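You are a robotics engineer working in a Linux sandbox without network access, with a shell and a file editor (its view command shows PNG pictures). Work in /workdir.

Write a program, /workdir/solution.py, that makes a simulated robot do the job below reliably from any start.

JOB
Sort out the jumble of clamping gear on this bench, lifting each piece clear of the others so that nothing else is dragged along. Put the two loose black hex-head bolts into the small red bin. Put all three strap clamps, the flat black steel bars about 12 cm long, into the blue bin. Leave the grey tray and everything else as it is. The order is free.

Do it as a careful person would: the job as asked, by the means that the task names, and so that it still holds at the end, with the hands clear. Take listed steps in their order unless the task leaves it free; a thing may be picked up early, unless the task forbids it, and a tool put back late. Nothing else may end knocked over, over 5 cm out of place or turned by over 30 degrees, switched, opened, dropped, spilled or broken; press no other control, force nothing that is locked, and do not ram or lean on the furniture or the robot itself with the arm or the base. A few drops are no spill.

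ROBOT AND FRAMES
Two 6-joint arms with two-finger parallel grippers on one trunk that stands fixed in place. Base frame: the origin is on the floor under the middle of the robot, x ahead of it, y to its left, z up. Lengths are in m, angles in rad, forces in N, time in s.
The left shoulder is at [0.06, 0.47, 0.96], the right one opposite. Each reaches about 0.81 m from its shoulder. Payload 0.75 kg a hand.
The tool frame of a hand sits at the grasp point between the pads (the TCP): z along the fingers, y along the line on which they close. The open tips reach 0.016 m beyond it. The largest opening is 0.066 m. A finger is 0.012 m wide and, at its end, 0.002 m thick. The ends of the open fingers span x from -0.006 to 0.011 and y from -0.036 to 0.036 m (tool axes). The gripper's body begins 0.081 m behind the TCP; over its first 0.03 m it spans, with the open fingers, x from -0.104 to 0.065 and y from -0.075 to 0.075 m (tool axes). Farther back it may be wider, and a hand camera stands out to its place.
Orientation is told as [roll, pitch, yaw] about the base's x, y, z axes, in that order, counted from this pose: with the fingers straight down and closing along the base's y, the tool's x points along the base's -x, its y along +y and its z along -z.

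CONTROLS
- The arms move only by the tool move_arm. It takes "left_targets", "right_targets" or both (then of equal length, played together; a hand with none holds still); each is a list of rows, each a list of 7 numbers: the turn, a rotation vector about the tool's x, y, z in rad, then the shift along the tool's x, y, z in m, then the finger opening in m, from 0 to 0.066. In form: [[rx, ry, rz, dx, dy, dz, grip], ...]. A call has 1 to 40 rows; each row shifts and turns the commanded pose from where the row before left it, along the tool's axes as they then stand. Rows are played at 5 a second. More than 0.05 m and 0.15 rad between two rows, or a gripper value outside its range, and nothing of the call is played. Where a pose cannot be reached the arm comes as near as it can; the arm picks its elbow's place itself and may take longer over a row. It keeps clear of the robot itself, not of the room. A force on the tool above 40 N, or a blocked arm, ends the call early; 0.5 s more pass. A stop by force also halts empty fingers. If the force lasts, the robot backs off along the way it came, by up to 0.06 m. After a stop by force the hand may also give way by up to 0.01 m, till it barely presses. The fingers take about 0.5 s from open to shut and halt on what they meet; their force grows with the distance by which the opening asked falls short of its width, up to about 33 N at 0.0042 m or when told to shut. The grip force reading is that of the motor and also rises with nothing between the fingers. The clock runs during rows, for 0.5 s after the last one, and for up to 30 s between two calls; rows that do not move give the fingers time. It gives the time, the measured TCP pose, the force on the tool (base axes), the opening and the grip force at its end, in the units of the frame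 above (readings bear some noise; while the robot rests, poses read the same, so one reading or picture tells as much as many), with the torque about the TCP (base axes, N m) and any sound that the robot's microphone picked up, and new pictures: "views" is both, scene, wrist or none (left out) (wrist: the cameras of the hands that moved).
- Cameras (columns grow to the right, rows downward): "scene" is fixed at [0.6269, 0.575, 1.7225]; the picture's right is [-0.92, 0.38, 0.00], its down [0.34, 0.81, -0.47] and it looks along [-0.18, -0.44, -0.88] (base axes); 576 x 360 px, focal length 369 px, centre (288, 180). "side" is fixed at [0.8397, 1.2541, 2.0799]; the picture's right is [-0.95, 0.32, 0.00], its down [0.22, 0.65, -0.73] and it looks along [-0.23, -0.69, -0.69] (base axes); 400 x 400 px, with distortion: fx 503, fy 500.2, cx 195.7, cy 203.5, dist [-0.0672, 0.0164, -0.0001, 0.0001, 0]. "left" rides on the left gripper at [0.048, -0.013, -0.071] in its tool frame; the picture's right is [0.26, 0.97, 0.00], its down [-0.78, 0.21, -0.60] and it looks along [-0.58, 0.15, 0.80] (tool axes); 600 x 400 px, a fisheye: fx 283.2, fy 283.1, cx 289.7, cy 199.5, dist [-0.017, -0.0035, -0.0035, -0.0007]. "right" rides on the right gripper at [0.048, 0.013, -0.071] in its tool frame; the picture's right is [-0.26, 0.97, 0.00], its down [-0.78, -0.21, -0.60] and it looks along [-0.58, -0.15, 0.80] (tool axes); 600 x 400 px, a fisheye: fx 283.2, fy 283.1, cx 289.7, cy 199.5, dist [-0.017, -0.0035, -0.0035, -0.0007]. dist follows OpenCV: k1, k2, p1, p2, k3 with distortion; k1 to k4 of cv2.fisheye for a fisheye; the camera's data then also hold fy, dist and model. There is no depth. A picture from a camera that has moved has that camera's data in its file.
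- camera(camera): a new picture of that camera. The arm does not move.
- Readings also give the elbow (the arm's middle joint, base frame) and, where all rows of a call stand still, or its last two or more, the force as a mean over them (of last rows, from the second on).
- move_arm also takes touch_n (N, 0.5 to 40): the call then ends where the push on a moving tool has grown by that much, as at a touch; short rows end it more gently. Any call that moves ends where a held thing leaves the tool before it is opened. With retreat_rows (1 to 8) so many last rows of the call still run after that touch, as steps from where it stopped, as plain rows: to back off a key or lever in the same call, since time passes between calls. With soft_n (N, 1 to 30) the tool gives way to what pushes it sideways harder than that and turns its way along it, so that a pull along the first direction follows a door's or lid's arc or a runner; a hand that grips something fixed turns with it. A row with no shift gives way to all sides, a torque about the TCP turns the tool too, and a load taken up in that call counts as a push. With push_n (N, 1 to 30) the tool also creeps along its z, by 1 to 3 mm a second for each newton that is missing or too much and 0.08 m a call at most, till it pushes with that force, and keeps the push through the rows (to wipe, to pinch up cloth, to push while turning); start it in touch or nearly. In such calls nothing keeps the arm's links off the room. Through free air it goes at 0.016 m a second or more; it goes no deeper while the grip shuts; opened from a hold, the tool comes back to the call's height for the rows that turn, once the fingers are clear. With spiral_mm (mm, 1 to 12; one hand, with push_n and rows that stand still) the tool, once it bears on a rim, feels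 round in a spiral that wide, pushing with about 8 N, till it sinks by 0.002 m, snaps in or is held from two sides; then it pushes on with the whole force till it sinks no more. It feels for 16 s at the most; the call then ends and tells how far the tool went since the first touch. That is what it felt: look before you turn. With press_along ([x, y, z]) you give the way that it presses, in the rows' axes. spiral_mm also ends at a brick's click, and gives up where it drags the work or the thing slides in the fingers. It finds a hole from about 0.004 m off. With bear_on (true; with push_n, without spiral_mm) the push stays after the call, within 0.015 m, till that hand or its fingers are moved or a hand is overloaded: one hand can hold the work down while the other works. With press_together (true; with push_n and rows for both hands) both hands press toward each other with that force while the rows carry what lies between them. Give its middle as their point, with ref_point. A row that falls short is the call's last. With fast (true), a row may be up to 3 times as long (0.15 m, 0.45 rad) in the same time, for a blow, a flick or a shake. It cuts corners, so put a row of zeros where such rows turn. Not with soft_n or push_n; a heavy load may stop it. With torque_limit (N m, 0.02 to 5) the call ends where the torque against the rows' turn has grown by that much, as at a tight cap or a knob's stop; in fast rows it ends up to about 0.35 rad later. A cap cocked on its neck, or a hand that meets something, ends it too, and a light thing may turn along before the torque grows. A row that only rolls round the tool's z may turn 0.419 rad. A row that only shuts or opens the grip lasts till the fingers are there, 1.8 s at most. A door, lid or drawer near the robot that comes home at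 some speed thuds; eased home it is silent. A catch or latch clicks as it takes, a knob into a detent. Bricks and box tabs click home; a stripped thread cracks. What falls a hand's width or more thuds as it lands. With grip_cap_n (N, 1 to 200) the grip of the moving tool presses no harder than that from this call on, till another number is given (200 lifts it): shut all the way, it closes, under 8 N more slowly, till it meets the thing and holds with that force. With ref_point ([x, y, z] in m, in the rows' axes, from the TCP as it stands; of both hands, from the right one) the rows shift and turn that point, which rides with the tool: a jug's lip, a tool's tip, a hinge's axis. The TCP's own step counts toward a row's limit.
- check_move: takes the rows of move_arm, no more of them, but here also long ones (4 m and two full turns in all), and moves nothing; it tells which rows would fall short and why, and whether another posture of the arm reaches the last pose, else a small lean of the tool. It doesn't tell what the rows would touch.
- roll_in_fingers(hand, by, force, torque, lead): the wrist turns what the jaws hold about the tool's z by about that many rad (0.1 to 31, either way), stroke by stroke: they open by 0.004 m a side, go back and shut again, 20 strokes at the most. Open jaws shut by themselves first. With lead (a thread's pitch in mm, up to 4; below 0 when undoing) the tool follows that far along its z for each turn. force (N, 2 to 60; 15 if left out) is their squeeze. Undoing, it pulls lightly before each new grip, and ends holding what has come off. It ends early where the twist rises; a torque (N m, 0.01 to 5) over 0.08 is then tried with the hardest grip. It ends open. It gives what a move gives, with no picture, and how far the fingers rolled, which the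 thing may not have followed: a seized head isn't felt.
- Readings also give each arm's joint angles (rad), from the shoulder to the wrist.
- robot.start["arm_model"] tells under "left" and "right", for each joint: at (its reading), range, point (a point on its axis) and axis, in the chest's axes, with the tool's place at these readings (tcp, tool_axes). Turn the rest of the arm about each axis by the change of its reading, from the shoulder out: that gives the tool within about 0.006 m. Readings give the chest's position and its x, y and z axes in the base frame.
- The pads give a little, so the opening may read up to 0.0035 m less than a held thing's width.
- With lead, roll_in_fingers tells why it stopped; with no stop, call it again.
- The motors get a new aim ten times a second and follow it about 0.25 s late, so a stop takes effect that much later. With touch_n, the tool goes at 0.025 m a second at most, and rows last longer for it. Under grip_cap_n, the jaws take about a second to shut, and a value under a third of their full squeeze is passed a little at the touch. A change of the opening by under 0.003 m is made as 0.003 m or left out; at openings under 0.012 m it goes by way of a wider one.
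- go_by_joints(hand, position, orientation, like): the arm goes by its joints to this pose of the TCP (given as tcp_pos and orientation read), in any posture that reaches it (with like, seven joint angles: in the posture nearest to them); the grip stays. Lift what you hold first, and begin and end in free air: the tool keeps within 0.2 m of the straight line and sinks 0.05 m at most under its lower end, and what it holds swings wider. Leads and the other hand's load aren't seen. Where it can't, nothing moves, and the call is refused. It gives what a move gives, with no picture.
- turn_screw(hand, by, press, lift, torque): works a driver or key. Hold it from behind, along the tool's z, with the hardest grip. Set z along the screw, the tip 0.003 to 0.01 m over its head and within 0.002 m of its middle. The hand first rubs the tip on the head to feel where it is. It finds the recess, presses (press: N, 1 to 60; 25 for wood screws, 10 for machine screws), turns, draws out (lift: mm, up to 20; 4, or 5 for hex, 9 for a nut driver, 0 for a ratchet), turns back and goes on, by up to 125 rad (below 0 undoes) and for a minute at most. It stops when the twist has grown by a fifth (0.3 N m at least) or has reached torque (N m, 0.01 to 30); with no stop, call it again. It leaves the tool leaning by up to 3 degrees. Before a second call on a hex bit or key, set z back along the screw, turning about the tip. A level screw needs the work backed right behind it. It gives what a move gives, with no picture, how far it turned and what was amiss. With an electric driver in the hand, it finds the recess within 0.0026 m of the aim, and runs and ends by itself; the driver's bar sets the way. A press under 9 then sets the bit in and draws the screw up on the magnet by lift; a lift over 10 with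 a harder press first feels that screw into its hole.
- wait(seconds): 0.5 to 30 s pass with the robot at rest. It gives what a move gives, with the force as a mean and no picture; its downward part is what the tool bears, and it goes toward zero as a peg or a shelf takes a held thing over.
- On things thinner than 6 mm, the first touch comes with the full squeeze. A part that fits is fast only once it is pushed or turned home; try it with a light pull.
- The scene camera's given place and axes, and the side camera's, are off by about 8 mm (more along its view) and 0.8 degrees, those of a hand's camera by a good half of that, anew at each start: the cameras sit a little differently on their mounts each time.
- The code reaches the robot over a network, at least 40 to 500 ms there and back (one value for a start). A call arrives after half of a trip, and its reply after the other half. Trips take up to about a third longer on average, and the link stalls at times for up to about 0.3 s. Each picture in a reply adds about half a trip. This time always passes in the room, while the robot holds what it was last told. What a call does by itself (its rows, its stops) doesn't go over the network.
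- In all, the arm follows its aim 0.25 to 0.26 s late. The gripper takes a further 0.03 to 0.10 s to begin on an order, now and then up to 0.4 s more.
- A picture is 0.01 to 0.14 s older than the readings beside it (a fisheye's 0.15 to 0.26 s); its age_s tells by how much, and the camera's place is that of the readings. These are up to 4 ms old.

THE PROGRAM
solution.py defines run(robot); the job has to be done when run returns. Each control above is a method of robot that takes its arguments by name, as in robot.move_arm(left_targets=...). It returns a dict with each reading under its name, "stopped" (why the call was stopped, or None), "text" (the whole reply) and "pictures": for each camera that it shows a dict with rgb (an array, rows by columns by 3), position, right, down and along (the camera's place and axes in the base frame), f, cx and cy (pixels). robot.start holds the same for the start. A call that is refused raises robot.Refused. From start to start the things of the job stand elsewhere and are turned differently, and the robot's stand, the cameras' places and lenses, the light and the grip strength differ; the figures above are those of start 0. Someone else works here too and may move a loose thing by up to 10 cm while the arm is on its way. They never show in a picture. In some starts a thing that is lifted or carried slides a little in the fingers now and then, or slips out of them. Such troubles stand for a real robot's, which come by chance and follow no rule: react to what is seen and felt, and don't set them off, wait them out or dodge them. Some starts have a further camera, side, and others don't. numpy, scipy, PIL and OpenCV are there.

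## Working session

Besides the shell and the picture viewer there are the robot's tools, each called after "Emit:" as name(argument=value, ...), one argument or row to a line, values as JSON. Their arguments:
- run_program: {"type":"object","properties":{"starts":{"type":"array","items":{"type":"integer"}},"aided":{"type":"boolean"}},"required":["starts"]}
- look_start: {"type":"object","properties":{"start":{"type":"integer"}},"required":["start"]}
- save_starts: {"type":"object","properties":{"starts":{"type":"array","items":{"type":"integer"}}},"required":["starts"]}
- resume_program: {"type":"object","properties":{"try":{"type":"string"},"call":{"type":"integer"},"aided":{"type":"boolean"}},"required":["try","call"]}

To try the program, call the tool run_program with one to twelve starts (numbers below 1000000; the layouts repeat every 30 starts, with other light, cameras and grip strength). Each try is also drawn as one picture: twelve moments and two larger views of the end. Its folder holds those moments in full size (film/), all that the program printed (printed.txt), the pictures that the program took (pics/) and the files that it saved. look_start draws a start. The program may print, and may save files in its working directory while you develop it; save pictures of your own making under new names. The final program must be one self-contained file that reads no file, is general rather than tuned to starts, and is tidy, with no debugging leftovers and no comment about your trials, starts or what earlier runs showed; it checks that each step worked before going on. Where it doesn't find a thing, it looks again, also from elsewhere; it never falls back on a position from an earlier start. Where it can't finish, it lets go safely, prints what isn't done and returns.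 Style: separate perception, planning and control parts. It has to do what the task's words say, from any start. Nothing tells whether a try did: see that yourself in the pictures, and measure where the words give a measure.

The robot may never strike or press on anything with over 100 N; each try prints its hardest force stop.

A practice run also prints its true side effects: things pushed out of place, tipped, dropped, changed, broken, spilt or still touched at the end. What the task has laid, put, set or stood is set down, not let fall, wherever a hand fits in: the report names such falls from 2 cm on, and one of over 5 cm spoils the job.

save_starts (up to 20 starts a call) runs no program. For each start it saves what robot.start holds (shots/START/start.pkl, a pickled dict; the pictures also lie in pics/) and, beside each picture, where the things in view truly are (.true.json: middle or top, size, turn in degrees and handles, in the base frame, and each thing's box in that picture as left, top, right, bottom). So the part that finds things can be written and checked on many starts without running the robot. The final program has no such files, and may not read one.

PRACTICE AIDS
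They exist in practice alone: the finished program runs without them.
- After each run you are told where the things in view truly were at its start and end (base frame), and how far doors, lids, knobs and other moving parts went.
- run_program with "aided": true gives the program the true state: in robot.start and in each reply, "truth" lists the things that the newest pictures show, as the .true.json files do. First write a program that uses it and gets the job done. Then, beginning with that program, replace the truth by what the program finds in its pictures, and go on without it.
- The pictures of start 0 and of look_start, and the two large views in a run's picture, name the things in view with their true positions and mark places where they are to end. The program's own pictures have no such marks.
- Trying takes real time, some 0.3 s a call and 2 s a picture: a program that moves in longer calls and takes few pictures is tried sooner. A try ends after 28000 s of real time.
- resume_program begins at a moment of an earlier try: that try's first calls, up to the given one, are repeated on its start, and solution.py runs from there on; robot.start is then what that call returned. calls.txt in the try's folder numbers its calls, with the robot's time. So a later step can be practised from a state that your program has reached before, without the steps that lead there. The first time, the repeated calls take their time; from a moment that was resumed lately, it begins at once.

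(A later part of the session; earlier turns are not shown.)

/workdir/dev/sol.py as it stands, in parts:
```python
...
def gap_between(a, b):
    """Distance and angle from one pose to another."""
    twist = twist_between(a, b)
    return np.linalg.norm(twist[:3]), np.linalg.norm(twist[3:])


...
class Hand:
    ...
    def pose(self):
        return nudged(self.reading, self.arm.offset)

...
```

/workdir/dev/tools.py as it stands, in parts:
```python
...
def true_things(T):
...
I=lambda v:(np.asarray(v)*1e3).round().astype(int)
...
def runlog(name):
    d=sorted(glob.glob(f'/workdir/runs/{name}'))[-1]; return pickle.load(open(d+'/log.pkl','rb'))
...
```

View /workdir/v/a244.png

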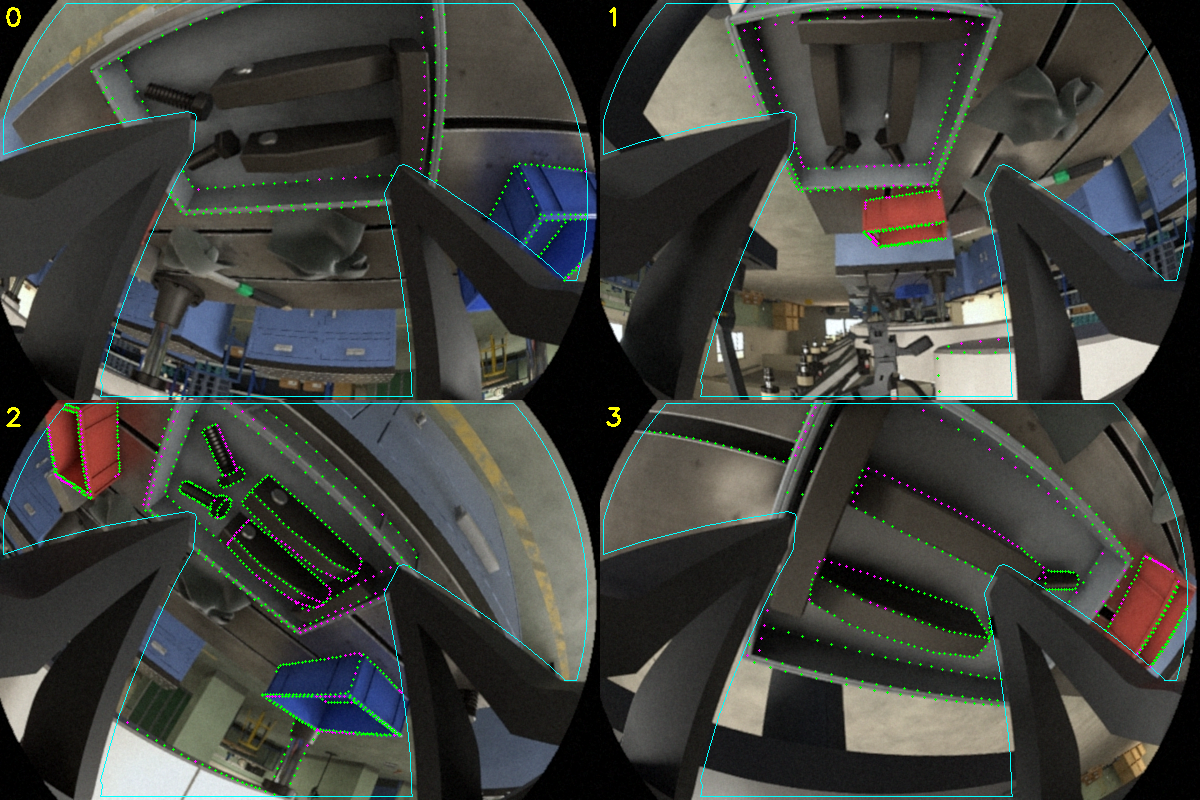

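```bash
cd /workdir && cat src/30_view.py; ls dev/looks | head -20; cat dev/x3.py dev/x5.py
```

```text
# --------------------------------------------------------------------------------------
# Perception: pictures and edges
# --------------------------------------------------------------------------------------

DIRECTIONS = 12
FISHEYE_RADIUS = 298
END_ON = 0.94  # an edge that points at the eye more than this tells nothing
PLAIN_COLOUR = np.array([-0.057, 0.04])  # the usual blueness and redness of the bench and room


def sample(image, pixels):
    """The image's values at an array of (column, row) places."""
    flat = np.clip(pixels.reshape(-1, 2), -1e4, 1e4).astype(np.float32)
    padded = np.concatenate([flat, np.zeros((1024 - len(flat) % 1024, 2), np.float32)])
    values = cv2.remap(image, padded.reshape(-1, 1024, 2), None, cv2.INTER_LINEAR,
                       borderMode=cv2.BORDER_REPLICATE)
    values = values.reshape(len(padded), *image.shape[2:])[:len(flat)]
    return values.reshape(pixels.shape[:-1] + image.shape[2:])


def colour_layers(rgb):
    """Brightness, blueness and redness as logarithms, so that contrast ignores exposure.

    The camera's own colour cast is taken out by how it shows the plain things.
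    """
    r, g, b = cv2.split(cv2.GaussianBlur(np.asarray(rgb, np.float32), (0, 0), 0.7) + 12)
    brightness = np.log((r + g + b) / 3)
    colour = np.dstack([np.log(2 * b / (r + g)), np.log(2 * r / (g + b))]) * 0.7
    colour = cv2.GaussianBlur(colour, (0, 0), 0.7)
    plain = (colour.max(2) < 0.25) & (brightness > 3.4)
    if plain.any():
        colour += PLAIN_COLOUR - np.median(colour[plain], axis=0)
    return np.dstack([brightness, colour])


def tints_of(layers):
    """Measures of colour by which things stand out. Black steel is dark, or brown where lit."""
    brightness, blueness, redness = cv2.split(layers)
    coolness = cv2.GaussianBlur(blueness - redness, (0, 0), 1.2)
    return {"light": brightness, "dark": -brightness, "blue": 1.4 * blueness, "red": 1.4 * redness,
            "cool": coolness, "steel": -brightness - 5 * np.minimum(np.abs(coolness + 0.29), 0.38)}


def grain_of(layers, area):
    """For each pixel, the slope of the layers that mere noise gives."""
    level = np.exp(cv2.blur(layers[..., 0], (5, 5)))
    slopes = cv2.blur(np.gradient(layers, axis=1), (1, 3))
    return np.percentile((np.linalg.norm(slopes, axis=2) * level)[area], 35) / level


def edge_distances(layers, grain, blur):
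    """For each direction, how many pixels it is to an edge whose normal lies that way."""
    smooth = cv2.GaussianBlur(layers, (0, 0), blur)
    dx, dy = (cv2.Sobel(smooth, cv2.CV_32F, i, 1 - i) / 8 for i in (1, 0))
    strongest, gain = (dx ** 2 + dy ** 2).argmax(2)[..., None], 100 / np.maximum(grain, 0.01)
    dx, dy = (np.take_along_axis(d, strongest, 2)[..., 0] * gain for d in (dx, dy))
    edges = cv2.Canny(dx.astype(np.int16), dy.astype(np.int16), 130, 300, L2gradient=True) > 0
    way, maps = np.arctan2(dy, dx) / np.pi * DIRECTIONS, []
    for k in range(DIRECTIONS):
        off = np.abs((way - k + DIRECTIONS / 2) % DIRECTIONS - DIRECTIONS / 2)
        blank = ~(edges & (off < 1.1))
        maps.append(cv2.distanceTransform(blank.astype(np.uint8), cv2.DIST_L2, 3))
    return np.minimum(maps, 100.0)


def faces_in_front(corners):
    """The triangles around that part of a convex body which lies in front of the camera."""
    front, back = corners[corners[:, 2] > 0], corners[corners[:, 2] <= 0, None]
    if not len(front):
        return np.zeros((0, 3, 3))
    cuts = front + (back - front) * front[:, 2:] / (front[:, 2:] - back[..., 2:])
    corners = np.vstack([front, *cuts])
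    return corners[ConvexHull(corners, qhull_options="QJ").simplices]


class View:
    """One picture and its lens. Points are given in the camera's frame."""

    def __init__(self, picture):
        self.rgb = np.asarray(picture["rgb"], np.uint8)
        axes = np.array([picture["right"], picture["down"], picture["along"]], float).T
        self.given_pose = make_pose(picture["position"], Rotation.from_matrix(axes).as_matrix())
        self.pose = self.given_pose
        self.focal = np.array([picture["f"], picture.get("fy", picture["f"])])
        self.centre = np.array([picture["cx"], picture["cy"]])
        self.fisheye = picture.get("model") == "fisheye"
        self.dist = np.asarray(picture.get("dist", np.zeros(5)), float)
        rows, columns = self.rgb.shape[:2]
        self.grid = np.dstack(np.meshgrid(np.arange(columns), np.arange(rows)))
        self.lens_area = np.zeros((rows, columns), bool)
        self.lens_area[3:-3, 3:-3] = True
        if self.fisheye:
            self.lens_area &= np.linalg.norm(self.grid - self.centre, axis=2) < FISHEYE_RADIUS
        self.clear = self.lens_area
        self.layers = colour_layers(self.rgb)
        self.grain = grain_of(self.layers, self.lens_area)
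        self.edge_distances = edge_distances(self.layers, self.grain, 0.9 if self.fisheye else 0.4)
        self.tints = tints_of(self.layers)

    def pixels(self, points):
        k = self.dist
        if self.fisheye:
            off_axis = np.hypot(points[..., :1], points[..., 1:2]) + 1e-12
            angle = np.minimum(np.arctan2(off_axis, points[..., 2:]), 1.4)
            s = angle ** 2
            bent = angle * (1 + s * (k[0] + s * (k[1] + s * (k[2] + s * k[3]))))
            return points[..., :2] * (bent / off_axis) * self.focal + self.centre
        plane = points[..., :2] / np.maximum(points[..., 2:], 1e-3)
        s = np.minimum((plane ** 2).sum(-1, keepdims=True), 1.0)
        return plane * (1 + s * (k[0] + s * (k[1] + s * k[4]))) * self.focal + self.centre

    def cells(self, pixels):
        rows, columns = self.clear.shape
        return (np.clip(pixels[..., 1] + 0.5, 0, rows - 1).astype(int),
                np.clip(pixels[..., 0] + 0.5, 0, columns - 1).astype(int))

    def shows(self, pixels):
        return self.clear[self.cells(pixels)]

    def cover(self, solids, pose, margin=0):
        """The pixels that solids cover, their pose being given in the camera's frame."""
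        mask = np.zeros(self.clear.shape, np.uint8)
        steps = np.linspace(0, 1, 8, endpoint=False)[:, None]
        for solid in solids:
            faces = faces_in_front(carry(pose, solid.corners))[:, :, None]
            rims = self.pixels(faces + (np.roll(faces, -1, 1) - faces) * steps)
            for rim in np.clip(rims, -3000, 3000).round().astype(np.int32):
                cv2.fillPoly(mask, [rim.reshape(-1, 2)], 1)
        disc = cv2.getStructuringElement(cv2.MORPH_ELLIPSE, (2 * margin + 1,) * 2)
        return cv2.dilate(mask, disc) > 0

    def without(self, things):
        """The same view with the pixels of some things left out."""
        view = copy.copy(self)
        for thing in things:
            pose = inverse(self.pose) @ thing.pose
            view.clear = view.clear & ~self.cover(thing.shape.solids, pose, 2)
        return view

    def lines(self, points, tangents):
        """The pixels of edge points, and the edges' normals there."""
        pixels = self.pixels(points)
        return pixels, unit(self.pixels(points + 1e-3 * tangents) - pixels)[..., ::-1] * (-1, 1)

    def edge_gaps(self, pixels, normals):
        """How far it is from each pixel to an edge with that normal, and whether it is in view."""
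        way = np.round(np.arctan2(normals[..., 1], normals[..., 0]) / np.pi * DIRECTIONS)
        cells = self.cells(pixels)
        return self.edge_distances[(way.astype(int) % DIRECTIONS, *cells)], self.clear[cells]


class Outline:
    """The edge points of a shape that a view shows, given what stands in the way."""

    def __init__(self, view, shape, pose, others=()):
        self.view, self.tint, self.play = view, shape.tint, shape.play
        eye = view.pose[:3, 3]
        sight = unit(shape.points - carry(inverse(pose), eye[None]))
        slants = [(face * sight).sum(1) for face in shape.faces]
        first, second = slants[0] < 0, slants[1] < 0
        border = first != second
        kept = border | (shape.sharp & (np.maximum(*slants) < -0.12))
        kept &= np.abs((shape.tangents * sight).sum(1)) < END_ON
        points, facing = carry(pose, shape.points), kept.sum()
        kept &= view.shows(view.pixels(carry(inverse(view.pose), points)))
        for other, at, grown in [(shape, pose, -7e-4)] + [(o.shape, o.pose, 1e-3) for o in others]:
            index = np.flatnonzero(kept)
            local = carry(inverse(at), np.vstack([eye, points[index]]))
            for solid in other.solids:
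                kept[index[solid.hides(local[0], local[1:], grown)]] = False
        self.points, self.border = points[kept], border[kept]
        self.lengthwise = shape.lengthwise[kept]
        self.tinted = self.border & (shape.polarity[kept] > 0)
        self.share_in_view = kept.sum() / max(facing, 1)
        self.tangents = shape.tangents[kept] @ pose[:3, :3].T
        outward = (shape.faces[0] + shape.faces[1])[kept] @ pose[:3, :3].T
        across = unit(np.cross(self.tangents, self.points - eye))
        self.across = across * np.where((across * outward).sum(1, keepdims=True) < 0, -1, 1)

    def match(self, reach):
        """Pairs each point with an edge of the picture some `reach` pixels from it at most."""
        view = self.view
        to_camera = inverse(view.pose)
        here, ahead, beside = (view.pixels(carry(to_camera, self.points + 1e-4 * step))
                               for step in (0.0, self.tangents, self.across))
        along = unit(ahead - here)
        normal = along[:, ::-1] * [1, -1]
        scale = ((beside - here) * normal).sum(1) / 1e-4
        normal *= np.sign(scale)[:, None]
        self.pixels, self.normal, self.scale = here, normal, np.abs(scale) + 1e-9

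        steps = np.arange(-int(2.5 * reach) - 3, int(2.5 * reach) + 4)
        places = (here[:, None, None] + normal[:, None, None] * steps[:, None, None]
                  + along[:, None, None] * np.array([-1.5, 0, 1.5])[:, None])
        profile = sample(view.layers, places).mean(2)
        strength = np.linalg.norm(profile[:, :-2] - profile[:, 2:], axis=2) / 2
        left, mid, right = strength[:, :-2], strength[:, 1:-1], strength[:, 2:]
        faint = np.maximum(sample(view.grain, here)[:, None] * 3, 0.012)
        peak = (mid >= left) & (mid > right) & (mid > faint)
        quality = peak * mid / (mid + 0.04)
        if self.tint in view.tints:
            tint = sample(view.tints[self.tint], places).mean(2)
            expected = tint[:, 1:-3] - tint[:, 3:-1] > 0.5 * mid
            quality *= np.where(expected | ~self.tinted[:, None], 1.0, 0.3)
        sharpness = np.maximum(2 * mid - left - right, 1e-9)
        offsets = steps[2:-2] + peak * 0.5 * (right - left) / sharpness
        best = np.arange(len(here)), (quality * bell(offsets, reach)).argmax(1)
        self.offsets, self.quality = offsets[best], quality[best]
        self.weights = (self.quality / (1 + (self.offsets / reach) ** 2) ** 2
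                        / ((0.8 * reach / self.scale) ** 2 + 0.001 ** 2))
        return self

    def equations(self, origin):
        """How each point crosses its edge as the shape is nudged about origin."""
        return np.hstack([self.across, np.cross(self.points - origin, self.across)])

    def hits(self):
        """For each point, from 0 to 1, how well the picture bears it out."""
        near = bell(self.offsets, 0.9 + self.play * self.scale)
        return near * np.minimum(self.quality / 0.45, 1.0)


def support(outlines, unseen):
    """From 0 to 1, how well pictures bear a shape out. Its sides and its ends count alike."""
    hits, lengthwise, border = np.hstack([(o.hits(), o.lengthwise, o.border) for o in outlines])
    weights = np.array([lengthwise, 1 - lengthwise]) * (0.4 + 0.6 * border)
    return np.mean((weights @ hits + 3 * unseen) / (weights.sum(1) + 3))


def fit_pose(views, shape, pose, spread, others=(), reaches=(5, 3, 2, 1.5, 1.5)):
    """Pulls one shape onto the pictures' edges; spread is its doubt in the six ways to move."""
    start = pose
    stiffness = np.diag(np.asarray(spread, float) ** -2)
    for reach in reaches:
        firmness, pull = stiffness, -stiffness @ twist_between(start, pose)
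        for view in views:
            outline = Outline(view, shape, pose, others).match(reach)
            rows = outline.equations(pose[:3, 3])
            weighted = rows.T * outline.weights
            firmness = firmness + weighted @ rows
            pull += weighted @ (outline.offsets / outline.scale)
        pose = nudged(pose, np.linalg.solve(firmness, pull))
    return pose
014_start0.pkl
014_start11.pkl
014_start22.pkl
014_start3.pkl
015_start15.pkl
015_start17.pkl
015_start18.pkl
015_start28.pkl
015_start29.pkl
015_start5.pkl
016_start17.pkl
016_start2.pkl
016_start35.pkl
016_start8.pkl
017_start48.pkl
017_start5.pkl
017_start8.pkl
018_start18.pkl
018_start38.pkl
018_start4.pkl
"""x3.py variant : support and score of the true piece at watch looks, and the best ghost"""
from tools import *
import sol
var=sys.argv[1]; old=sol.tints_of
if var!='asis':
    centre,gain,cap=map(float,var.split(','))
    def tints_of(layers):
        t=old(layers); c=t['cool']; plain=(np.maximum(t['blue'],t['red'])<.35)&(t['light']>3.4)
        t['steel']=-t['light']-gain*np.minimum(np.abs(c-np.median(c[plain])+centre),cap); return t
    sol.tints_of=tints_of
R=[]
for f in sorted(glob.glob('looks/*.pkl')):
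    for e in pickle.load(open(f,'rb'))['watch']:
        v,T=logview(e); t=T[e['k']]; O=[o for o in T if o is not t]
        s=Search([v],t.shape,t.pose[:3,3],O); p=fit_pose([v],t.shape,t.pose,level_spread(.002,.03),O,(2.5,1.5))
        sup=support([Outline(v,t.shape,p,O).match(1.5)],.65)
        box_=[c for c in T if lies_in(t,c)]
        R.append((f[6:-4],e['i'],t.name[0]+':'+(box_[0].name[:3] if box_ else 'ben'),sup,s.judge(p)[0]))
pickle.dump(R,open('/tmp/x3_%s.pkl'%var,'wb'))
for k in sorted({r[2] for r in R}):
    A=np.array([r[3:] for r in R if r[2]==k]); print(var,k,len(A),'support',np.percentile(A[:,0],[0,5,50]).round(2),'score',np.percentile(A[:,1],[0,5,50]).round(2))
print([(r[1],round(r[3],2),round(r[4],2)) for r in np.array(R,object) if '208' in r[0] and r[2][0]=='s'].__repr__().replace('np.float64',''))
"""x5.py variant : single-view search at watch looks: score at the true place against the best ghost"""
from tools import *
import sol
var=sys.argv[1]; old=sol.tints_of
if var!='asis':
    centre,gain,cap=map(float,var.split(','))
    def tints_of(layers):
        t=old(layers); c=t['cool']; plain=(np.maximum(t['blue'],t['red'])<.35)&(t['light']>3.4)
        t['steel']=-t['light']-gain*np.minimum(np.abs(c-np.median(c[plain])+centre),cap); return t
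    sol.tints_of=tints_of
R=[];n=0
for f in sorted(glob.glob('looks/*.pkl')):
    for e in pickle.load(open(f,'rb'))['watch']:
        n+=1
        if n%3 and '208' not in f: continue
        v,T=logview(e); t=T[e['k']]; O=[o for o in T if o is not t]
        box_=[c for c in T if lies_in(t,c)]
        spots=spots_in(box_[0],t.shape.step) if box_ else spots_around(levelled(t.pose),(.12,.12),t.shape.step)
        F=Search([v],t.shape,t.pose[:3,3],O).candidates(spots)
        d=lambda p:np.linalg.norm(p[:2,3]-t.pose[:2,3])
        R.append((f[6:-4],e['i'],t.name[0]+':'+(box_[0].name[:3] if box_ else 'ben'),max([s for s,p in F if d(p)<.009],default=0),max([s for s,p in F if d(p)>=.009],default=0),F and d(F[0][1]),F and F[0][1][:3,0]@t.pose[:3,0]<0))
pickle.dump(R,open('/tmp/x5_%s.pkl'%var,'wb'))
for k in sorted({r[2] for r in R}):
    A=np.array([r[3:5] for r in R if r[2]==k]); print(var,k,len(A),'true',np.percentile(A[:,0],[0,5,50]).round(2),'ghost',np.percentile(A[:,1],[50,95,100]).round(2),'ghost wins',(A[:,1]>A[:,0]).sum(),'flipped',sum(bool(r[6]) for r in R if r[2]==k))
print(' '.join('%d:%.2f/%.2f'%(r[1],r[3],r[4]) for r in R if '208' in r[0] and r[2][0]=='s'))
```

```bash
cd /workdir && cat src/20_models.py src/66_place.py; ls runs | wc -l; ls runs/*/log.pkl | wc -l; df -h /workdir | tail -1
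```

```text
# --------------------------------------------------------------------------------------
# Shapes of the things and of the hand
# --------------------------------------------------------------------------------------

BENCH_TOP = 0.776
WALL = 0.0034  # from a bin's outline to its inner face
LIP = 0.0038  # how far its rim stands out
FLOOR = 0.0035
FULL_OPENING = 0.066
GRIP_POINT = np.array([0.003, 0.0, 0.009])  # the middle of the pads, in the tool's frame


def prism(profile, ys):
    """The corners of a profile in the x-z plane, drawn out along y."""
    return [(x, y, z) for x, z in profile for y in ys]


def ring(radius, count, phase=0.0):
    angles = phase + np.arange(count) * 2 * np.pi / count
    return radius * np.c_[np.cos(angles), np.sin(angles)]


def rectangle(half_x, half_y):
    """Each side's two ends and its outward normal, at height zero."""
    corners = np.array([(1, -1, 0), (1, 1, 0), (-1, 1, 0), (-1, -1, 0)]) * [half_x, half_y, 0]
    return [(a, b, unit(a + b)) for a, b in zip(corners, np.roll(corners, -1, 0))]


def bin_shape(length, width, height, tint):
    """An open box, with its origin under the middle of its floor.

    from_inside and from_outside are the box with the room on the other side of its walls filled.
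    """
    x, y, top = length / 2, width / 2, height * UP
    solids, edges = [box((-x + WALL, x - WALL), (-y + WALL, y - WALL), (-0.002, 0.001))], []
    for (a, b, out), (c, d, _), (e, f, _) in zip(
            *(rectangle(x - inset, y - inset) for inset in (-LIP, WALL, 0.001))):
        solids.append([c, d, e, f] + [corner + top for corner in (a, b, c, d)])
        back = unit(a - b)
        edges += [(a + top, b + top, UP, out), (c + top, d + top, UP, UP), (e, f, out, -UP),
                  (e, e + top, out, back), (c + FLOOR * UP, d + FLOOR * UP, -out, -out)]
    shape = Shape(solids, length / 22, tint, edges)
    shape.half, shape.height = np.array([x, y]), height
    shape.rank, shape.step, shape.yaw_range = CONTAINER, 0.008 + length / 20, (0, np.pi)
    shape.core = box((-0.88, 0.88), (-0.85, 0.85), (0.15, 0.9)) * (x, y, height)
    banks = [[corner + end for corner in (c, d, 2 * c, 2 * d) for end in (top, -top)]
             for c, d, _ in rectangle(x - WALL, y - WALL)]
    shape.from_inside = Shape(solids[:1] + banks, 0.1)
    shape.from_outside = Shape([shape.corners], 0.1)
    return shape


def beam_shape():
    """A tapping arm's white beam, along x, with its origin on the bench under its free end."""
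    def column(*levels):
        return [(x - 0.6, y, z) for radius, z in levels for x, y in ring(radius, 12)]

    def body(part):
        return [(x, side * y, z) for x, y, top in part for side in (-1, 1) for z in (0.249, top)]

    stations = [(-0.646, 0.012, 0.364), (-0.633, 0.033, 0.364), (-0.612, 0.046, 0.364),
                (-0.535, 0.046, 0.398), (-0.17, 0.046, 0.398), (-0.135, 0.043, 0.372),
                (-0.04, 0.04, 0.372), (-0.014, 0.028, 0.372), (-0.003, 0.01, 0.372)]
    solids = [body(stations[:6]), body(stations[5:]), column((0.07, 0.0), (0.07, 0.012)),
              column((0.041, 0.012), (0.028, 0.09)), column((0.021, 0.09), (0.021, 0.215))]
    edges = [(a, b, n, m) for corners in solids for a, b, n, m in Solid(corners).edges()
             if not (a[0] == b[0] == stations[5][0] or 0 < a[2] == b[2] < 0.24)]
    face = np.array([0.0, -1.0, 0.0])
    screen = prism([(-0.536, 0.293), (-0.332, 0.293), (-0.332, 0.396), (-0.536, 0.396)], [-0.048])
    edges += [(a, b, face, face) for a, b in zip(screen, np.roll(screen, -1, 0))]
    shape = Shape(solids, 0.02, "light", edges)
    shape.polarity, shape.play = np.digitize(shape.points[:, 2], (0.09, 0.24)) - 1, 0.002
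    shape.core = box(np.linspace(-0.61, -0.05, 9), [0.0], [0.275])
    shape.yaw_range = (0.5 * np.pi, 1.5 * np.pi)  # its column stands at the back
    keep_out = [(x * 1.02 + 0.007, side * (y + 0.007), z)
                for x, y, _ in stations for side in (-1, 1) for z in (0.242, 0.8)]
    shape.bulk, shape.margin = Shape([column((0.05, 0.0), (0.04, 0.24)), keep_out], 0.1), 0.027
    return shape


def chuck_shape():
    """The chuck and motor that hang from a tapping arm, with the origin at their lower end."""
    shape = Shape([[(x, y, z) for x, y in ring(0.045, 12) for z in (-0.02, 0.35)]], 0.1)
    shape.margin = 0.015
    return shape


def piece_shape(solids, spacing, attitudes):
    """A loose steel piece. Its waist is the part that the fingers take."""
    shape = Shape(solids, spacing, "steel")
    heights = FLOOR - 0.0005 - (attitudes[:, 2] @ shape.corners.T).min(1)
    shape.rank, shape.step = PIECE, spacing + 0.002
    shape.lies = make_pose(np.outer(heights, UP), attitudes)
    return shape


def clamp_shape():
    """A strap clamp standing on its straight edge, nose along x, about its centre of mass."""
    profile = np.array([(-0.062, 0.0), (0.062, 0.0), (0.062, 0.0222), (0.0335, 0.0338),
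                        (-0.0195, 0.0396), (-0.062, 0.034)]) - (-0.0025, 0.0175)
    attitudes = about(0, np.array([0.0, 0.5, -0.5]) * np.pi)
    shape = piece_shape([prism(profile, (-0.0095, 0.0095))], 0.005, attitudes)
    shape.core = box(np.linspace(-0.05, 0.055, 4), [0.0], (-0.009, 0.006))
    shape.waist, shape.heavy = box([0.0], (-0.01, 0.01), (-0.0175, 0.0203)), True
    return shape


def bolt_shape():
    """A hex-head bolt pointing along x, about its centre of mass."""
    head = [(x, y, z) for x in (-0.023, -0.013) for y, z in ring(0.0134, 6)]
    shank = [(x, y, z) for x in (-0.0135, 0.037) for y, z in ring(0.0075, 10)]
    shape = piece_shape([head, shank], 0.004, about(1, np.array([0.08, -np.pi / 2])))
    shape.core = np.vstack([box(np.linspace(-0.008, 0.032, 4), [0], [0]),
                            box([-0.018], (-0.008, 0.008), [0])])
    shape.waist, shape.heavy = box((-0.027, 0.037), (-0.0075, 0.0075), (-0.005, 0.005)), False
    return shape


def finger_shape(opening):
    """Both fingers in the tool's frame, as the hand's camera sees them."""
    solids, edges = [], []
    for side in (-1, 1):
        def at(*points):
            return (np.array(points) * 1e-3 + (0, opening / 2, 0)) * (1, side, 1)

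        tip_top, tip_low, tip_back = (8.3, 0.1, 15.7), (-1.2, -0.3, 14.8), (7.8, 1.6, 17.1)
        knee, knee_back, heel = (18.4, 6.1, -38.6), (19, 24.8, -38), (-24.5, 6.2, -49.9)
        window = (2, 1.7, -2.2)
        face = (0, -side, -0.1)
        edges += [(*at(tip_top, tip_low), face, (0, 0, 1)),
                  (*at(tip_low, heel), face, (-1, 0, 0.3)),
                  (*at(tip_back, knee_back), (1, 0, 0), (0, side, 0.4)),
                  (*at(tip_top, knee), face, face),
                  (*at(window, (10.6, 6.1, -45.5)), face, face),
                  (*at(window, (-17.2, 6.9, -56.3)), face, face)]
        shoulder = [(19, -39), (27, -47), (28, -55), (24, -62), (-28, -62), (-26, -50)]
        solids += [at(tip_top, tip_low, tip_back, knee, knee_back, heel, (-24, 28, -50)),
                   at(*prism(shoulder, (6, 31))),
                   at(*box((-28, 23), (7, 40), (-62, -90)))]
    return Shape(solids, 0.003, "dark", edges)


def hand_shape():
    """The rail, both cameras and the wrist, in the tool's frame."""
    camera = [(0.039, -0.077), (0.055, -0.066), (0.065, -0.081), (0.049, -0.093)]
    spare_camera = [(-0.04, -0.115), (-0.102, -0.095), (-0.112, -0.117), (-0.075, -0.135),
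                    (-0.04, -0.13)]
    return Shape([box((-0.04, 0.02), (-0.06, 0.06), (-0.081, -0.125)),
                  prism(spare_camera, (-0.022, 0.022)),
                  prism(camera, (-0.024, 0.024)),
                  box((-0.03, 0.03), (-0.035, 0.035), (-0.125, -0.225))], 0.011)


HAND = hand_shape()
FINGER = Shape([solid.corners for solid in finger_shape(0.0).solids[3:]], 0.009)
BEAM, CHUCK, CLAMP, BOLT = beam_shape(), chuck_shape(), clamp_shape(), bolt_shape()
TRAY = bin_shape(0.252, 0.182, 0.035, "grey")
RED_BIN = bin_shape(0.132, 0.102, 0.060, "red")
BLUE_BIN = bin_shape(0.212, 0.157, 0.072, "blue")

# The bench bears a pair of tapping arms. These are their other parts, in the first beam's frame.
BESIDE_BEAM = [(BEAM, make_pose((0.636, 0.266, 0.0), about(2, -0.165))),
               (CHUCK, make_pose((-0.005, -0.582, 0.459))),
               (CHUCK, make_pose((0.629, -0.299, 0.48)))]
# --------------------------------------------------------------------------------------
# Planning: places in a bin
# --------------------------------------------------------------------------------------

# Each kind of way down: the hand's outward lean at the floor, its further lean at the rim,
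# and how far it sinks while it shifts across.
WAY_KINDS = box((0.0, 0.13, 0.26), (0.0, 0.2), (0.0, 0.034))
RELEASE_PLAY = 0.011  # by how much the fingers open to let go
NO_LANE = 9.0  # the cost of leaving a piece no room in its bin

Carry = collections.namedtuple("Carry", "cost route way_down")


def lanes_in(shape, size):
    """Where pieces of a size can lie side by side in a bin, with room for the fingers.

    Each row holds: pattern, lane, x, y, yaw. The lanes of one pattern fit beside each other.
    """
    inner, rows = 2 * (shape.half - WALL), []
    pitch, border = size[1] + 0.016, size[1] / 2 + 0.026
    patterns = itertools.product((0, 1), (2, 3, 4), np.linspace(-0.34, 0.34, 5))
    for pattern, (way, count, skew) in enumerate(patterns):
        slack = (inner[1 - way] - (count - 1) * pitch - 2 * border) / (count + 1)
        if not -0.002 < slack < 0.016:
            continue
        free = (inner[way] - size[0]) / 2 - 0.011
        alongs = np.linspace(0, free, 1 + round(free / 0.025))
        for lane, along, flip in itertools.product(range(count), {*alongs, *-alongs}, (0, np.pi)):
            across = (lane - (count - 1) / 2) * (pitch + slack)
            x, y = np.roll((along, across), way)
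            rows.append((pattern, lane, x, y, way * np.pi / 2 + flip + skew))
    return np.array(rows)


def ways_down(arm, load, target, lanes, floor, least_upper):
    """Postures from above a bin's rim down to each spot, by all the kinds of way there are.

    A slanted way enters over the pattern's nearest spot and shifts across under the rim.
    """
    corners = carry(load.lie, load.shape.corners)
    middle = (corners.min(0) + corners.max(0)) / 2
    spots = target.pose @ make_pose(lanes[:, 2:5] * (1, 1, 0), about(2, lanes[:, 4]))
    outward = spots[:, :3, 3] - arm.shoulder
    same_pattern = lanes[:, :1] == lanes[:, 0]
    nearest = np.where(same_pattern, np.linalg.norm(outward, axis=1), np.inf).argmin(1)
    lean, entry_lean, dip = WAY_KINDS.T[..., None]
    shares, progress = np.array([(1, 0.85, 0.45, 0, 0), (0, 0.55, 0.9, 1, 100)])
    levels = np.maximum(CARRY_HEIGHTS[0] - np.where(dip > 0, dip, 0.057) * progress, floor)
    leans = lean + entry_lean * (levels - floor) / (CARRY_HEIGHTS[0] - floor)
    shifts = (outward[nearest] - outward)[:, None, None] * ((dip > 0) * shares)[..., None]
    turns = unit(np.cross(outward, UP))[:, None, None] * leans[..., None]
    upright = spots @ make_pose(-middle) @ load.lie @ inverse(load.pose)
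    poses = reached = nudged(upright[:, None, None], np.concatenate([shifts, turns], -1))
    for _ in range(5):
        misses = levels - lowest(reached, carry(load.pose, load.shape.corners))
        poses = shifted(poses, np.multiply.outer(misses, UP))
        ways = arm.with_upper_arm(arm.joints(poses), least_upper)
        ways = arm.with_elbow(ways, np.minimum(ways[..., -1:, ELBOW], EASY_ELBOW))
        reached = arm.tool_pose(ways)
    return ways.reshape(-1, len(shares), 6)


def awkwardness(arm, ways, load, floor):
    """A cost for each way down: for straining the arm, and for leaving the load high or tilted."""
    poses, kinds = arm.tool_pose(ways), np.tile(WAY_KINDS, (len(ways) // len(WAY_KINDS), 1))
    lying = poses[:, -1] @ load.pose @ inverse(load.lie)
    fall = lying[:, 2, 3] + lowest(load.lie, load.shape.corners) - floor
    swing = np.ptp(ways, axis=1).max(-1)
    stretching = np.ptp(np.minimum(ways[:, :-1, ELBOW], STRETCHED), axis=1) * (kinds[:, 2] > 0)
    return ((arm.strain(ways) + low_body_cost(poses)).max(-1) + (fall / 0.012) ** 2
            + 12 * (1 - lying[:, 2, 2]) + kinds @ (0, 2, 9) + 60 * stretching
            + np.where(swing < 1.0, swing ** 2, np.inf))


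def costs_left_over(keys, lane_of, costs, to_follow):
    """For each way down, what it will cost the pieces to follow to take the lanes beside it."""
    lane_costs = np.array([costs[lane_of == i].min(initial=NO_LANE) for i in range(len(keys))])
    left_over = np.zeros(len(costs))
    for i, (pattern, lane) in enumerate(keys):
        others = sorted(lane_costs[(keys[:, 0] == pattern) & (keys[:, 1] != lane)])
        left_over[lane_of == i] = 0.5 * sum((others + [NO_LANE] * to_follow)[:to_follow])
    return left_over


def place_options(arm, start, load, width, target, obstacles, to_follow, floor):
    """Ways down into a bin, with their costs and those that they leave to the pieces to follow.

    The latter no longer count for a way at whose top the hand has arrived.
    """
    lanes = lanes_in(target.shape, np.ptp(carry(load.lie, load.shape.corners), axis=0))
    ways = ways_down(arm, load, target, lanes, floor, least_upper_for(load.shape, start))
    change = np.abs(ways[:, 0] - start).sum(-1)
    costs = awkwardness(arm, ways, load, floor) + 0.05 * change ** 2

    keys, lane_of = np.unique(lanes[:, :2].repeat(len(WAY_KINDS), 0), axis=0, return_inverse=True)
    points = hand_points(width + RELEASE_PLAY / 2, load)
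    kept = np.flatnonzero(costs < min(costs.min() + 5, HOPELESS))
    rough = crowding(arm.swept(ways[kept][:, (0, 3, 4)], points[::8]), obstacles).max(-1)
    order = kept[np.argsort(costs[kept] + rough)]
    kept = np.concatenate([order[lane_of[order] == lane][:5] for lane in range(len(keys))])
    costs = costs[kept] + crowding(arm.swept(ways[kept], points), obstacles).max(-1)
    left_over = costs_left_over(keys, lane_of[kept], costs, to_follow)
    return costs, (left_over + 1.2) * np.minimum(change[kept] / 0.6, 1), ways[kept]


def plan_carry(arm, start, load, width, target, obstacles, to_follow, detours=0):
    """The best Carry that brings a load into its bin, or None.

    Only where the bin's floor has no room is the load laid on what is there already.
    """
    tops = [top_of(thing) + 0.002 for thing in obstacles
            if thing.shape is load.shape and lies_in(thing, target)]
    for storey, floor in enumerate([BENCH_TOP + FLOOR] + sorted(tops)[-1:]):
        costs, left_over, ways = place_options(
            arm, start, load, width, target, obstacles, to_follow, floor)
        totals = np.where(costs < HOPELESS, costs + left_over, np.inf)
        best = Carry(np.inf, None, None)
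        for i in np.argsort(totals)[:8]:
            if totals[i] < best.cost - 1.5:
                cost, route = plan_route(arm, start, ways[i, 0], width, obstacles, load, detours)
                if cost < HOPELESS and cost + totals[i] < best.cost:
                    best = Carry(cost + totals[i], route, ways[i])
        if best.route is not None:
            return best._replace(cost=best.cost + storey * HOPELESS)
    return None


def up_to_rim(arm, route, load, target):
    """A long route only as far as a container's rim, where it pays to look again."""
    poses = arm.tool_pose(route)
    corners = carry(inverse(target.pose) @ poses @ load.pose, load.shape.corners)
    near = np.argmax((np.abs(corners[..., :2]) - target.shape.half).max(-1).min(-1) < 0.025)
    return route[:near] if gap_between(poses[0], poses[near])[0] > 0.07 else route
144
78
/dev/vda        252G  6.9G   75G   9% /
```

```bash
cd /workdir; cat src/64_route.py; export OMP_NUM_THREADS=1 && PYTHONPATH=dev:$PYTHONPATH python3 -c "
from tools import *
L,C=runlog('051_start244')
last=None
for i,e in enumerate(L):
    p=dict(e['things'])['tapping arm']
    if last is None or gap_between(p,last)[0]>.003: print(i,I(p[:3,3]),np.degrees(np.arctan2(p[1,0],p[0,0])).round(1)); last=p
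print([(I(t.pose[:3,3]),np.degrees(np.arctan2(t.pose[1,0],t.pose[0,0])).round(1)) for t in true_things(C[0][2]['truth']) if t.name=='beam'])
print(C[181][2]['text'][:500])
"
```

```text
# --------------------------------------------------------------------------------------
# Planning: routes
# --------------------------------------------------------------------------------------

CARRY_HEIGHTS = BENCH_TOP + np.array([0.086, 0.098, 0.112])  # of the lowest point of hand and load
HEIGHT_COSTS = np.array([1.4, 0.4, 0.0])
CLUTTER_HEIGHT = BENCH_TOP + 0.08  # the other things on the bench stay below it
CEILING = BENCH_TOP + 0.4  # the tapping arm's bars run above it
REAR = 0.08  # the robot's own body stands behind it
BEST_SIGHT = unit(np.array([-0.32, 0.0, 0.95]))  # from a hand's camera, clear of the fingers
DRAWN_IN, PARKED = (0.42, 1.75), (0.42, 1.5)  # upper arm and elbow
TUCKED_IN = (0.3, 1.85, 0.0, 1.1, 1.5)  # all joints but the swivel
DETOUR = np.array([0.5, 0.4, 0.5, 0.8, 0.6, 1.5])  # how far each joint strays on a detour
ROUTE_LEANS = np.linspace(-0.48, 0.48, 9)
HOPELESS = 15.0  # a plan of this cost is not tried
FINGER_EDGES = FINGER.corners[[(0, 3), (2, 4), (1, 5), (1, 6)], :]
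FINGER_POINTS = np.vstack([np.linspace(*edge, 17) for edge in FINGER_EDGES]
                          + [FINGER.points[FINGER.points[:, 2] < -0.038][::2]])


def finger_points(side, offsets):
    return (FINGER_POINTS + np.multiply.outer(offsets, [[0.0, 1.0, 0.0]])) * (1, side, 1)


def hand_points(opening, load=None):
    """Points on the edges of the hand and of its load, in the tool's frame."""
    parts = [HAND.points, HAND.corners] + [finger_points(side, opening / 2) for side in (1, -1)]
    if load is not None:
        shape = load.shape
        spine = np.linspace(*shape.ends, 14)
        parts.append(carry(load.pose, np.vstack([shape.corners, shape.points[::2], spine])))
    return np.vstack(parts)


def crowding(points, obstacles):
    """A cost for each cloud of points: 0 in the open, 1 at a touch, steep beyond."""
    cost, flat = np.zeros(points.shape[:-2]), points.reshape(-1, 3)
    columns = np.ascontiguousarray(flat.T)
    for thing in obstacles:
        bulk, margin = thing.shape.bulk, thing.shape.margin
        corners = carry(thing.pose, bulk.corners).T
        near = ((columns > corners.min(1, keepdims=True) - margin)
                & (columns < corners.max(1, keepdims=True) + margin)).all(0)
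        gaps = np.full(len(flat), margin)
        gaps[near] = bulk.distance(carry(inverse(thing.pose), flat[near]), margin)
        gap = gaps.reshape(points.shape[:-1]).min(-1)
        cost += ((1 - gap / margin) ** 2 - 1500 * np.minimum(gap, 0)) * margin / 0.008
    return cost


def low_body_cost(poses):
    """A cost for tool poses that bring the hand's body down among the things on the bench."""
    return (np.maximum(CLUTTER_HEIGHT - lowest(poses, HAND.corners), 0) / 0.035) ** 2


def dense(corners, step=0.07):
    """A path of joint angles through corners, in small steps."""
    parts = [np.linspace(a, b, int(np.abs(b - a).max() / step) + 2)[1:]
             for a, b in zip(corners, corners[1:])]
    return np.vstack([corners[0]] + parts)


def plumb_path(arm, poses, heights, least_upper=-np.inf):
    """Joint angles at heights straight above tool poses."""
    above = shifted(poses[..., None, :, :], np.multiply.outer(heights, UP))
    return arm.with_upper_arm(arm.joints(above), least_upper)


def over(arm, pose, opening, obstacles):
    """The postures straight above a pose, up to the travelling height or, if cramped, nearly so."""
    rise = CARRY_HEIGHTS[0] - lowest(pose, hand_points(opening))
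    path = plumb_path(arm, pose, np.linspace(0, rise, 9))
    costs = crowding(arm.swept(path[6:], hand_points(FULL_OPENING)), obstacles) + (0.8, 0.4, 0)
    return path[:7 + costs.argmin()]


def least_upper_for(shape, joints):
    """The shoulder can hold and lower a heavy load at a distance, but it cannot raise it."""
    return joints[..., UPPER] if shape.heavy else -np.inf


def cheapest_track(costs):
    """A column for each row, beginning and ending by the middle one and never skipping any."""
    columns, middle = np.arange(costs.shape[1]), costs.shape[1] // 2
    totals, track = [1e9 * (columns != middle)], [middle]
    for row in np.minimum(costs, 1e6):
        totals.append(row + minimum_filter1d(totals[-1], 3))
    for total in totals[:0:-1]:
        track.append(np.where(abs(columns - track[-1]) < 2, total, np.inf).argmin())
    return track[:0:-1]


def raised_path(arm, corners, points, obstacles, leans):
    """The way through some postures, raised above all that is on the bench.

    Where that gives more room, the hand takes on one of the leans.
    """
    path = np.pad(dense(corners), ((len(leans) // 3,), (0,)), "edge")
    layers = np.tile(path[:, None, None], (1, len(leans), len(CARRY_HEIGHTS), 1))
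    layers = arm.leaning(layers, layers[..., UPPER], layers[..., ELBOW], leans[:, None])
    poses = arm.tool_pose(path)
    levels, places = lowest(poses, points), poses[:, :2, 3]
    gone, to_go = np.linalg.norm(places - places[[0, -1], None], axis=-1)
    ramps = np.maximum(0.024 - 0.5 * gone, CARRY_HEIGHTS[0] - levels[-1] - 0.25 * to_go).clip(0)
    heights = np.maximum(CARRY_HEIGHTS - np.outer(ramps, (1, 0, 0)), levels[:, None])
    for _ in range(3):
        layers = arm.raised(layers, heights[:, None] - lowest(arm.tool_pose(layers), points))
    costs = HEIGHT_COSTS + arm.strain(layers) + crowding(arm.swept(layers, points[::3]), obstacles)
    track = np.arange(len(path)), cheapest_track(costs.min(2) + 2.5 * np.abs(leans))
    path = layers[(*track, minimum_filter1d(costs[track].argmin(1), 3))]
    return dense(arm.stepped(dense([corners[0], *path, corners[-1]])))


def path_cost(arm, path, points, obstacles):
    """A cost for coming near things, going astray and tilting; infinite beyond the arm's reach."""
    if arm.leeway(path).min() < min(arm.leeway(path[0]), 0) - 0.02:
        return np.inf
    swept = arm.swept(path, points)
    tops, backs = swept[:, :len(points), 2].max(1), swept[:, :len(points), 0].min(1)
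    astray = np.maximum(tops - max(tops[0], CEILING), 3 * (min(backs[0], REAR) - backs))
    costs = crowding(swept, obstacles) + 40 * astray.clip(0)
    tilts = angle_of(-arm.tool_axes(path)[:, 2, 2])
    costs += 6 * np.maximum(tilts - max(tilts[0], tilts[-1], 0.8), 0) ** 2
    unavoidable = max(costs[0] - 3, 0)
    return costs.max() - unavoidable + 0.5 * costs.mean()


def swung_in(arm, start, goal):
    """Two postures just beyond the ends of a way, with the hand leaning toward the shoulder."""
    ends = np.array([start, goal])
    ends[:, SWIVEL] += 0.15 * np.sign(ends[:, SWIVEL] - ends[::-1, SWIVEL])
    lean = np.pi + 0.2 - np.angle(arm.hand_in_plane(ends)) % (2 * np.pi)
    return arm.leaning(ends, *np.outer(start[1:3], (1, 1)), lean)


def plain_vias(arm, start, goal, heavy):
    """Pairs of postures to pass on a way: straight on, or swivelling at one reach."""
    vias = [np.linspace(start, goal, 4)[1:3]]
    for reach in [start[1:3], goal[1:3]] + ([] if heavy else [DRAWN_IN]):
        vias.append(np.array([np.r_[end[0], reach, end[3:]] for end in (start, goal)]))
    return vias + ([swung_in(arm, start, goal)] if heavy else [])


def plan_route(arm, start, goal, opening, obstacles, load=None, detours=0):
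    """The cost and path of the best way between two postures. If it is tight, detours are tried."""
    points, heavy = hand_points(opening, load), load and load.shape.heavy
    plain = plain_vias(arm, start, goal, heavy)
    best_cost, best_path, best_vias = np.inf, None, plain[0]
    random = np.random.default_rng(0)
    for rank in range(len(plain) + detours):
        is_plain = rank < len(plain)
        handicap = 0.15 * rank if is_plain else 9.0 if load else 0.8
        if best_cost < handicap + 0.15:
            break
        if is_plain:
            vias = plain[rank]
        else:
            parent = best_vias if rank % 3 else plain[random.integers(len(plain))]
            vias = parent + random.normal(size=(2, 6)) * DETOUR * random.random(6) ** 2
            if heavy:
                vias[:, UPPER] = np.sort(vias[:, UPPER]).clip(start[UPPER], goal[UPPER])
        corners = [start, *vias, goal]
        winding = (np.abs(np.diff(corners, axis=0)).sum(0) - np.abs(goal - start)).sum()
        for leans in (np.zeros(1), ROUTE_LEANS):
            path = raised_path(arm, corners, points, obstacles, leans)
            cost = path_cost(arm, path, points, obstacles) + 0.1 * winding + handicap
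            if cost < best_cost:
                best_cost, best_path, best_vias = cost, path, vias
            if best_cost < 2 or not is_plain:
                break
    return best_cost, best_path


def plan_unfold(arm, now, obstacles):
    """The way for an arm that is folded back: round to where its elbow has most room, and up."""
    def cost(path):
        tightness = crowding(arm.swept(path, hand_points(FULL_OPENING)), obstacles).max()
        return tightness + np.ptp(path[:, SWIVEL])

    swivels = np.sign(arm.shoulder[1]) * np.linspace(-0.6, 1.2, 7)  # from inward to outward
    return min((dense([now, np.r_[swivel, now[1:]], np.r_[swivel, TUCKED_IN],
                       np.r_[swivels[0], TUCKED_IN]]) for swivel in swivels), key=cost)


def plan_park(arm, obstacles):
    """A posture near the shoulder with room all round."""
    swivels = -np.sign(arm.shoulder[1]) * np.array([0.15, -0.15, 0.3, 0.45])
    postures = arm.with_wrist(swivels, *np.outer(PARKED, np.ones(4)), FINGERS_DOWN)
    swept, room = arm.swept(postures, hand_points(FULL_OPENING)), np.full(4, 0.06)
    for thing in obstacles:
        gaps = thing.shape.bulk.distance(carry(inverse(thing.pose), swept), 0.06)
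        room = np.minimum(room, gaps.min(1))
    return postures[room.argmax()]


def plan_look(arm, now, camera, spots, obstacles, earlier):
    """A posture from which the camera sees most of the spots anew, or None."""
    centre = spots.mean(0)
    bearing = np.arctan2(*(centre - arm.shoulder)[1::-1])
    swing, pitch, spin, distance = combinations(
        (-0.5, 0, 0.5), (0, 0.25, 0.5, 0.75), (-0.8, -0.4, 0, 0.4, 0.8), (0.19, 0.24, 0.3, 0.4))
    axes = about(2, bearing + swing) @ about(1, -pitch) @ about(2, spin) @ FINGERS_DOWN
    ahead = camera.mount[:3, 3] + distance[:, None] * BEST_SIGHT
    poses = make_pose(centre, axes) @ make_pose(-ahead)
    joints, points, eyes = arm.joints(poses), hand_points(FULL_OPENING), poses @ camera.mount
    shown = camera.view.shows(camera.view.pixels(carry(inverse(eyes), spots))).mean(1)
    costs = (arm.strain(joints) + 3 * crowding(arm.swept(joints, points[::3]), obstacles)
             + 5 * (1 - shown + distance) + 2 * pitch ** 2 + 0.05 * np.abs(joints - now).sum(-1))
    for eye in earlier:
        costs += 3 * np.exp(-((eyes[:, :3, 3] - eye) ** 2).sum(1) / 0.08 ** 2)
    heights = carry(poses, points)[..., 2]
    costs[(heights.min(1) < CARRY_HEIGHTS[1]) | (heights.max(1) > CEILING)] = np.inf
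    costs[joints[:, ELBOW] < 0.6] = np.inf
    for i in np.argsort(costs)[:6]:
        if (costs[i] < HOPELESS
                and plan_route(arm, now, joints[i], FULL_OPENING, obstacles)[0] < HOPELESS / 4):
            return joints[i]
    return None
0 [ 539 -144  776] -119.7
[(array([ 544, -142,  776]), np.float64(-119.5))]
t: 651.9
left_tcp_pos: [0.6281, 0.0839, 0.9225]
left_orientation: [-0.077, 0.709, 1.941]
left_contact_force: [-27.2, -1.2, -9.0]
left_moment: [1.39, -0.67, 0.03]
left_gripper_width: 0.0198
left_grasp_force: 25.4
left_joint angles: [0.49, 0.923, 0.0, 0.712, 0.471, 0.939, 2.286]
left_elbow: [0.3029, 0.3399, 1.093]
right_tcp_pos: [0.4626, -0.4122, 0.942]
right_orientation: [0.004, -0.018, 0.0]
right_contact_force: [-0.9, -0.3, 0.9]
right_moment: [-0.05, -0.02, -0.01]
right_gripper_width: 0.0657
rig
```

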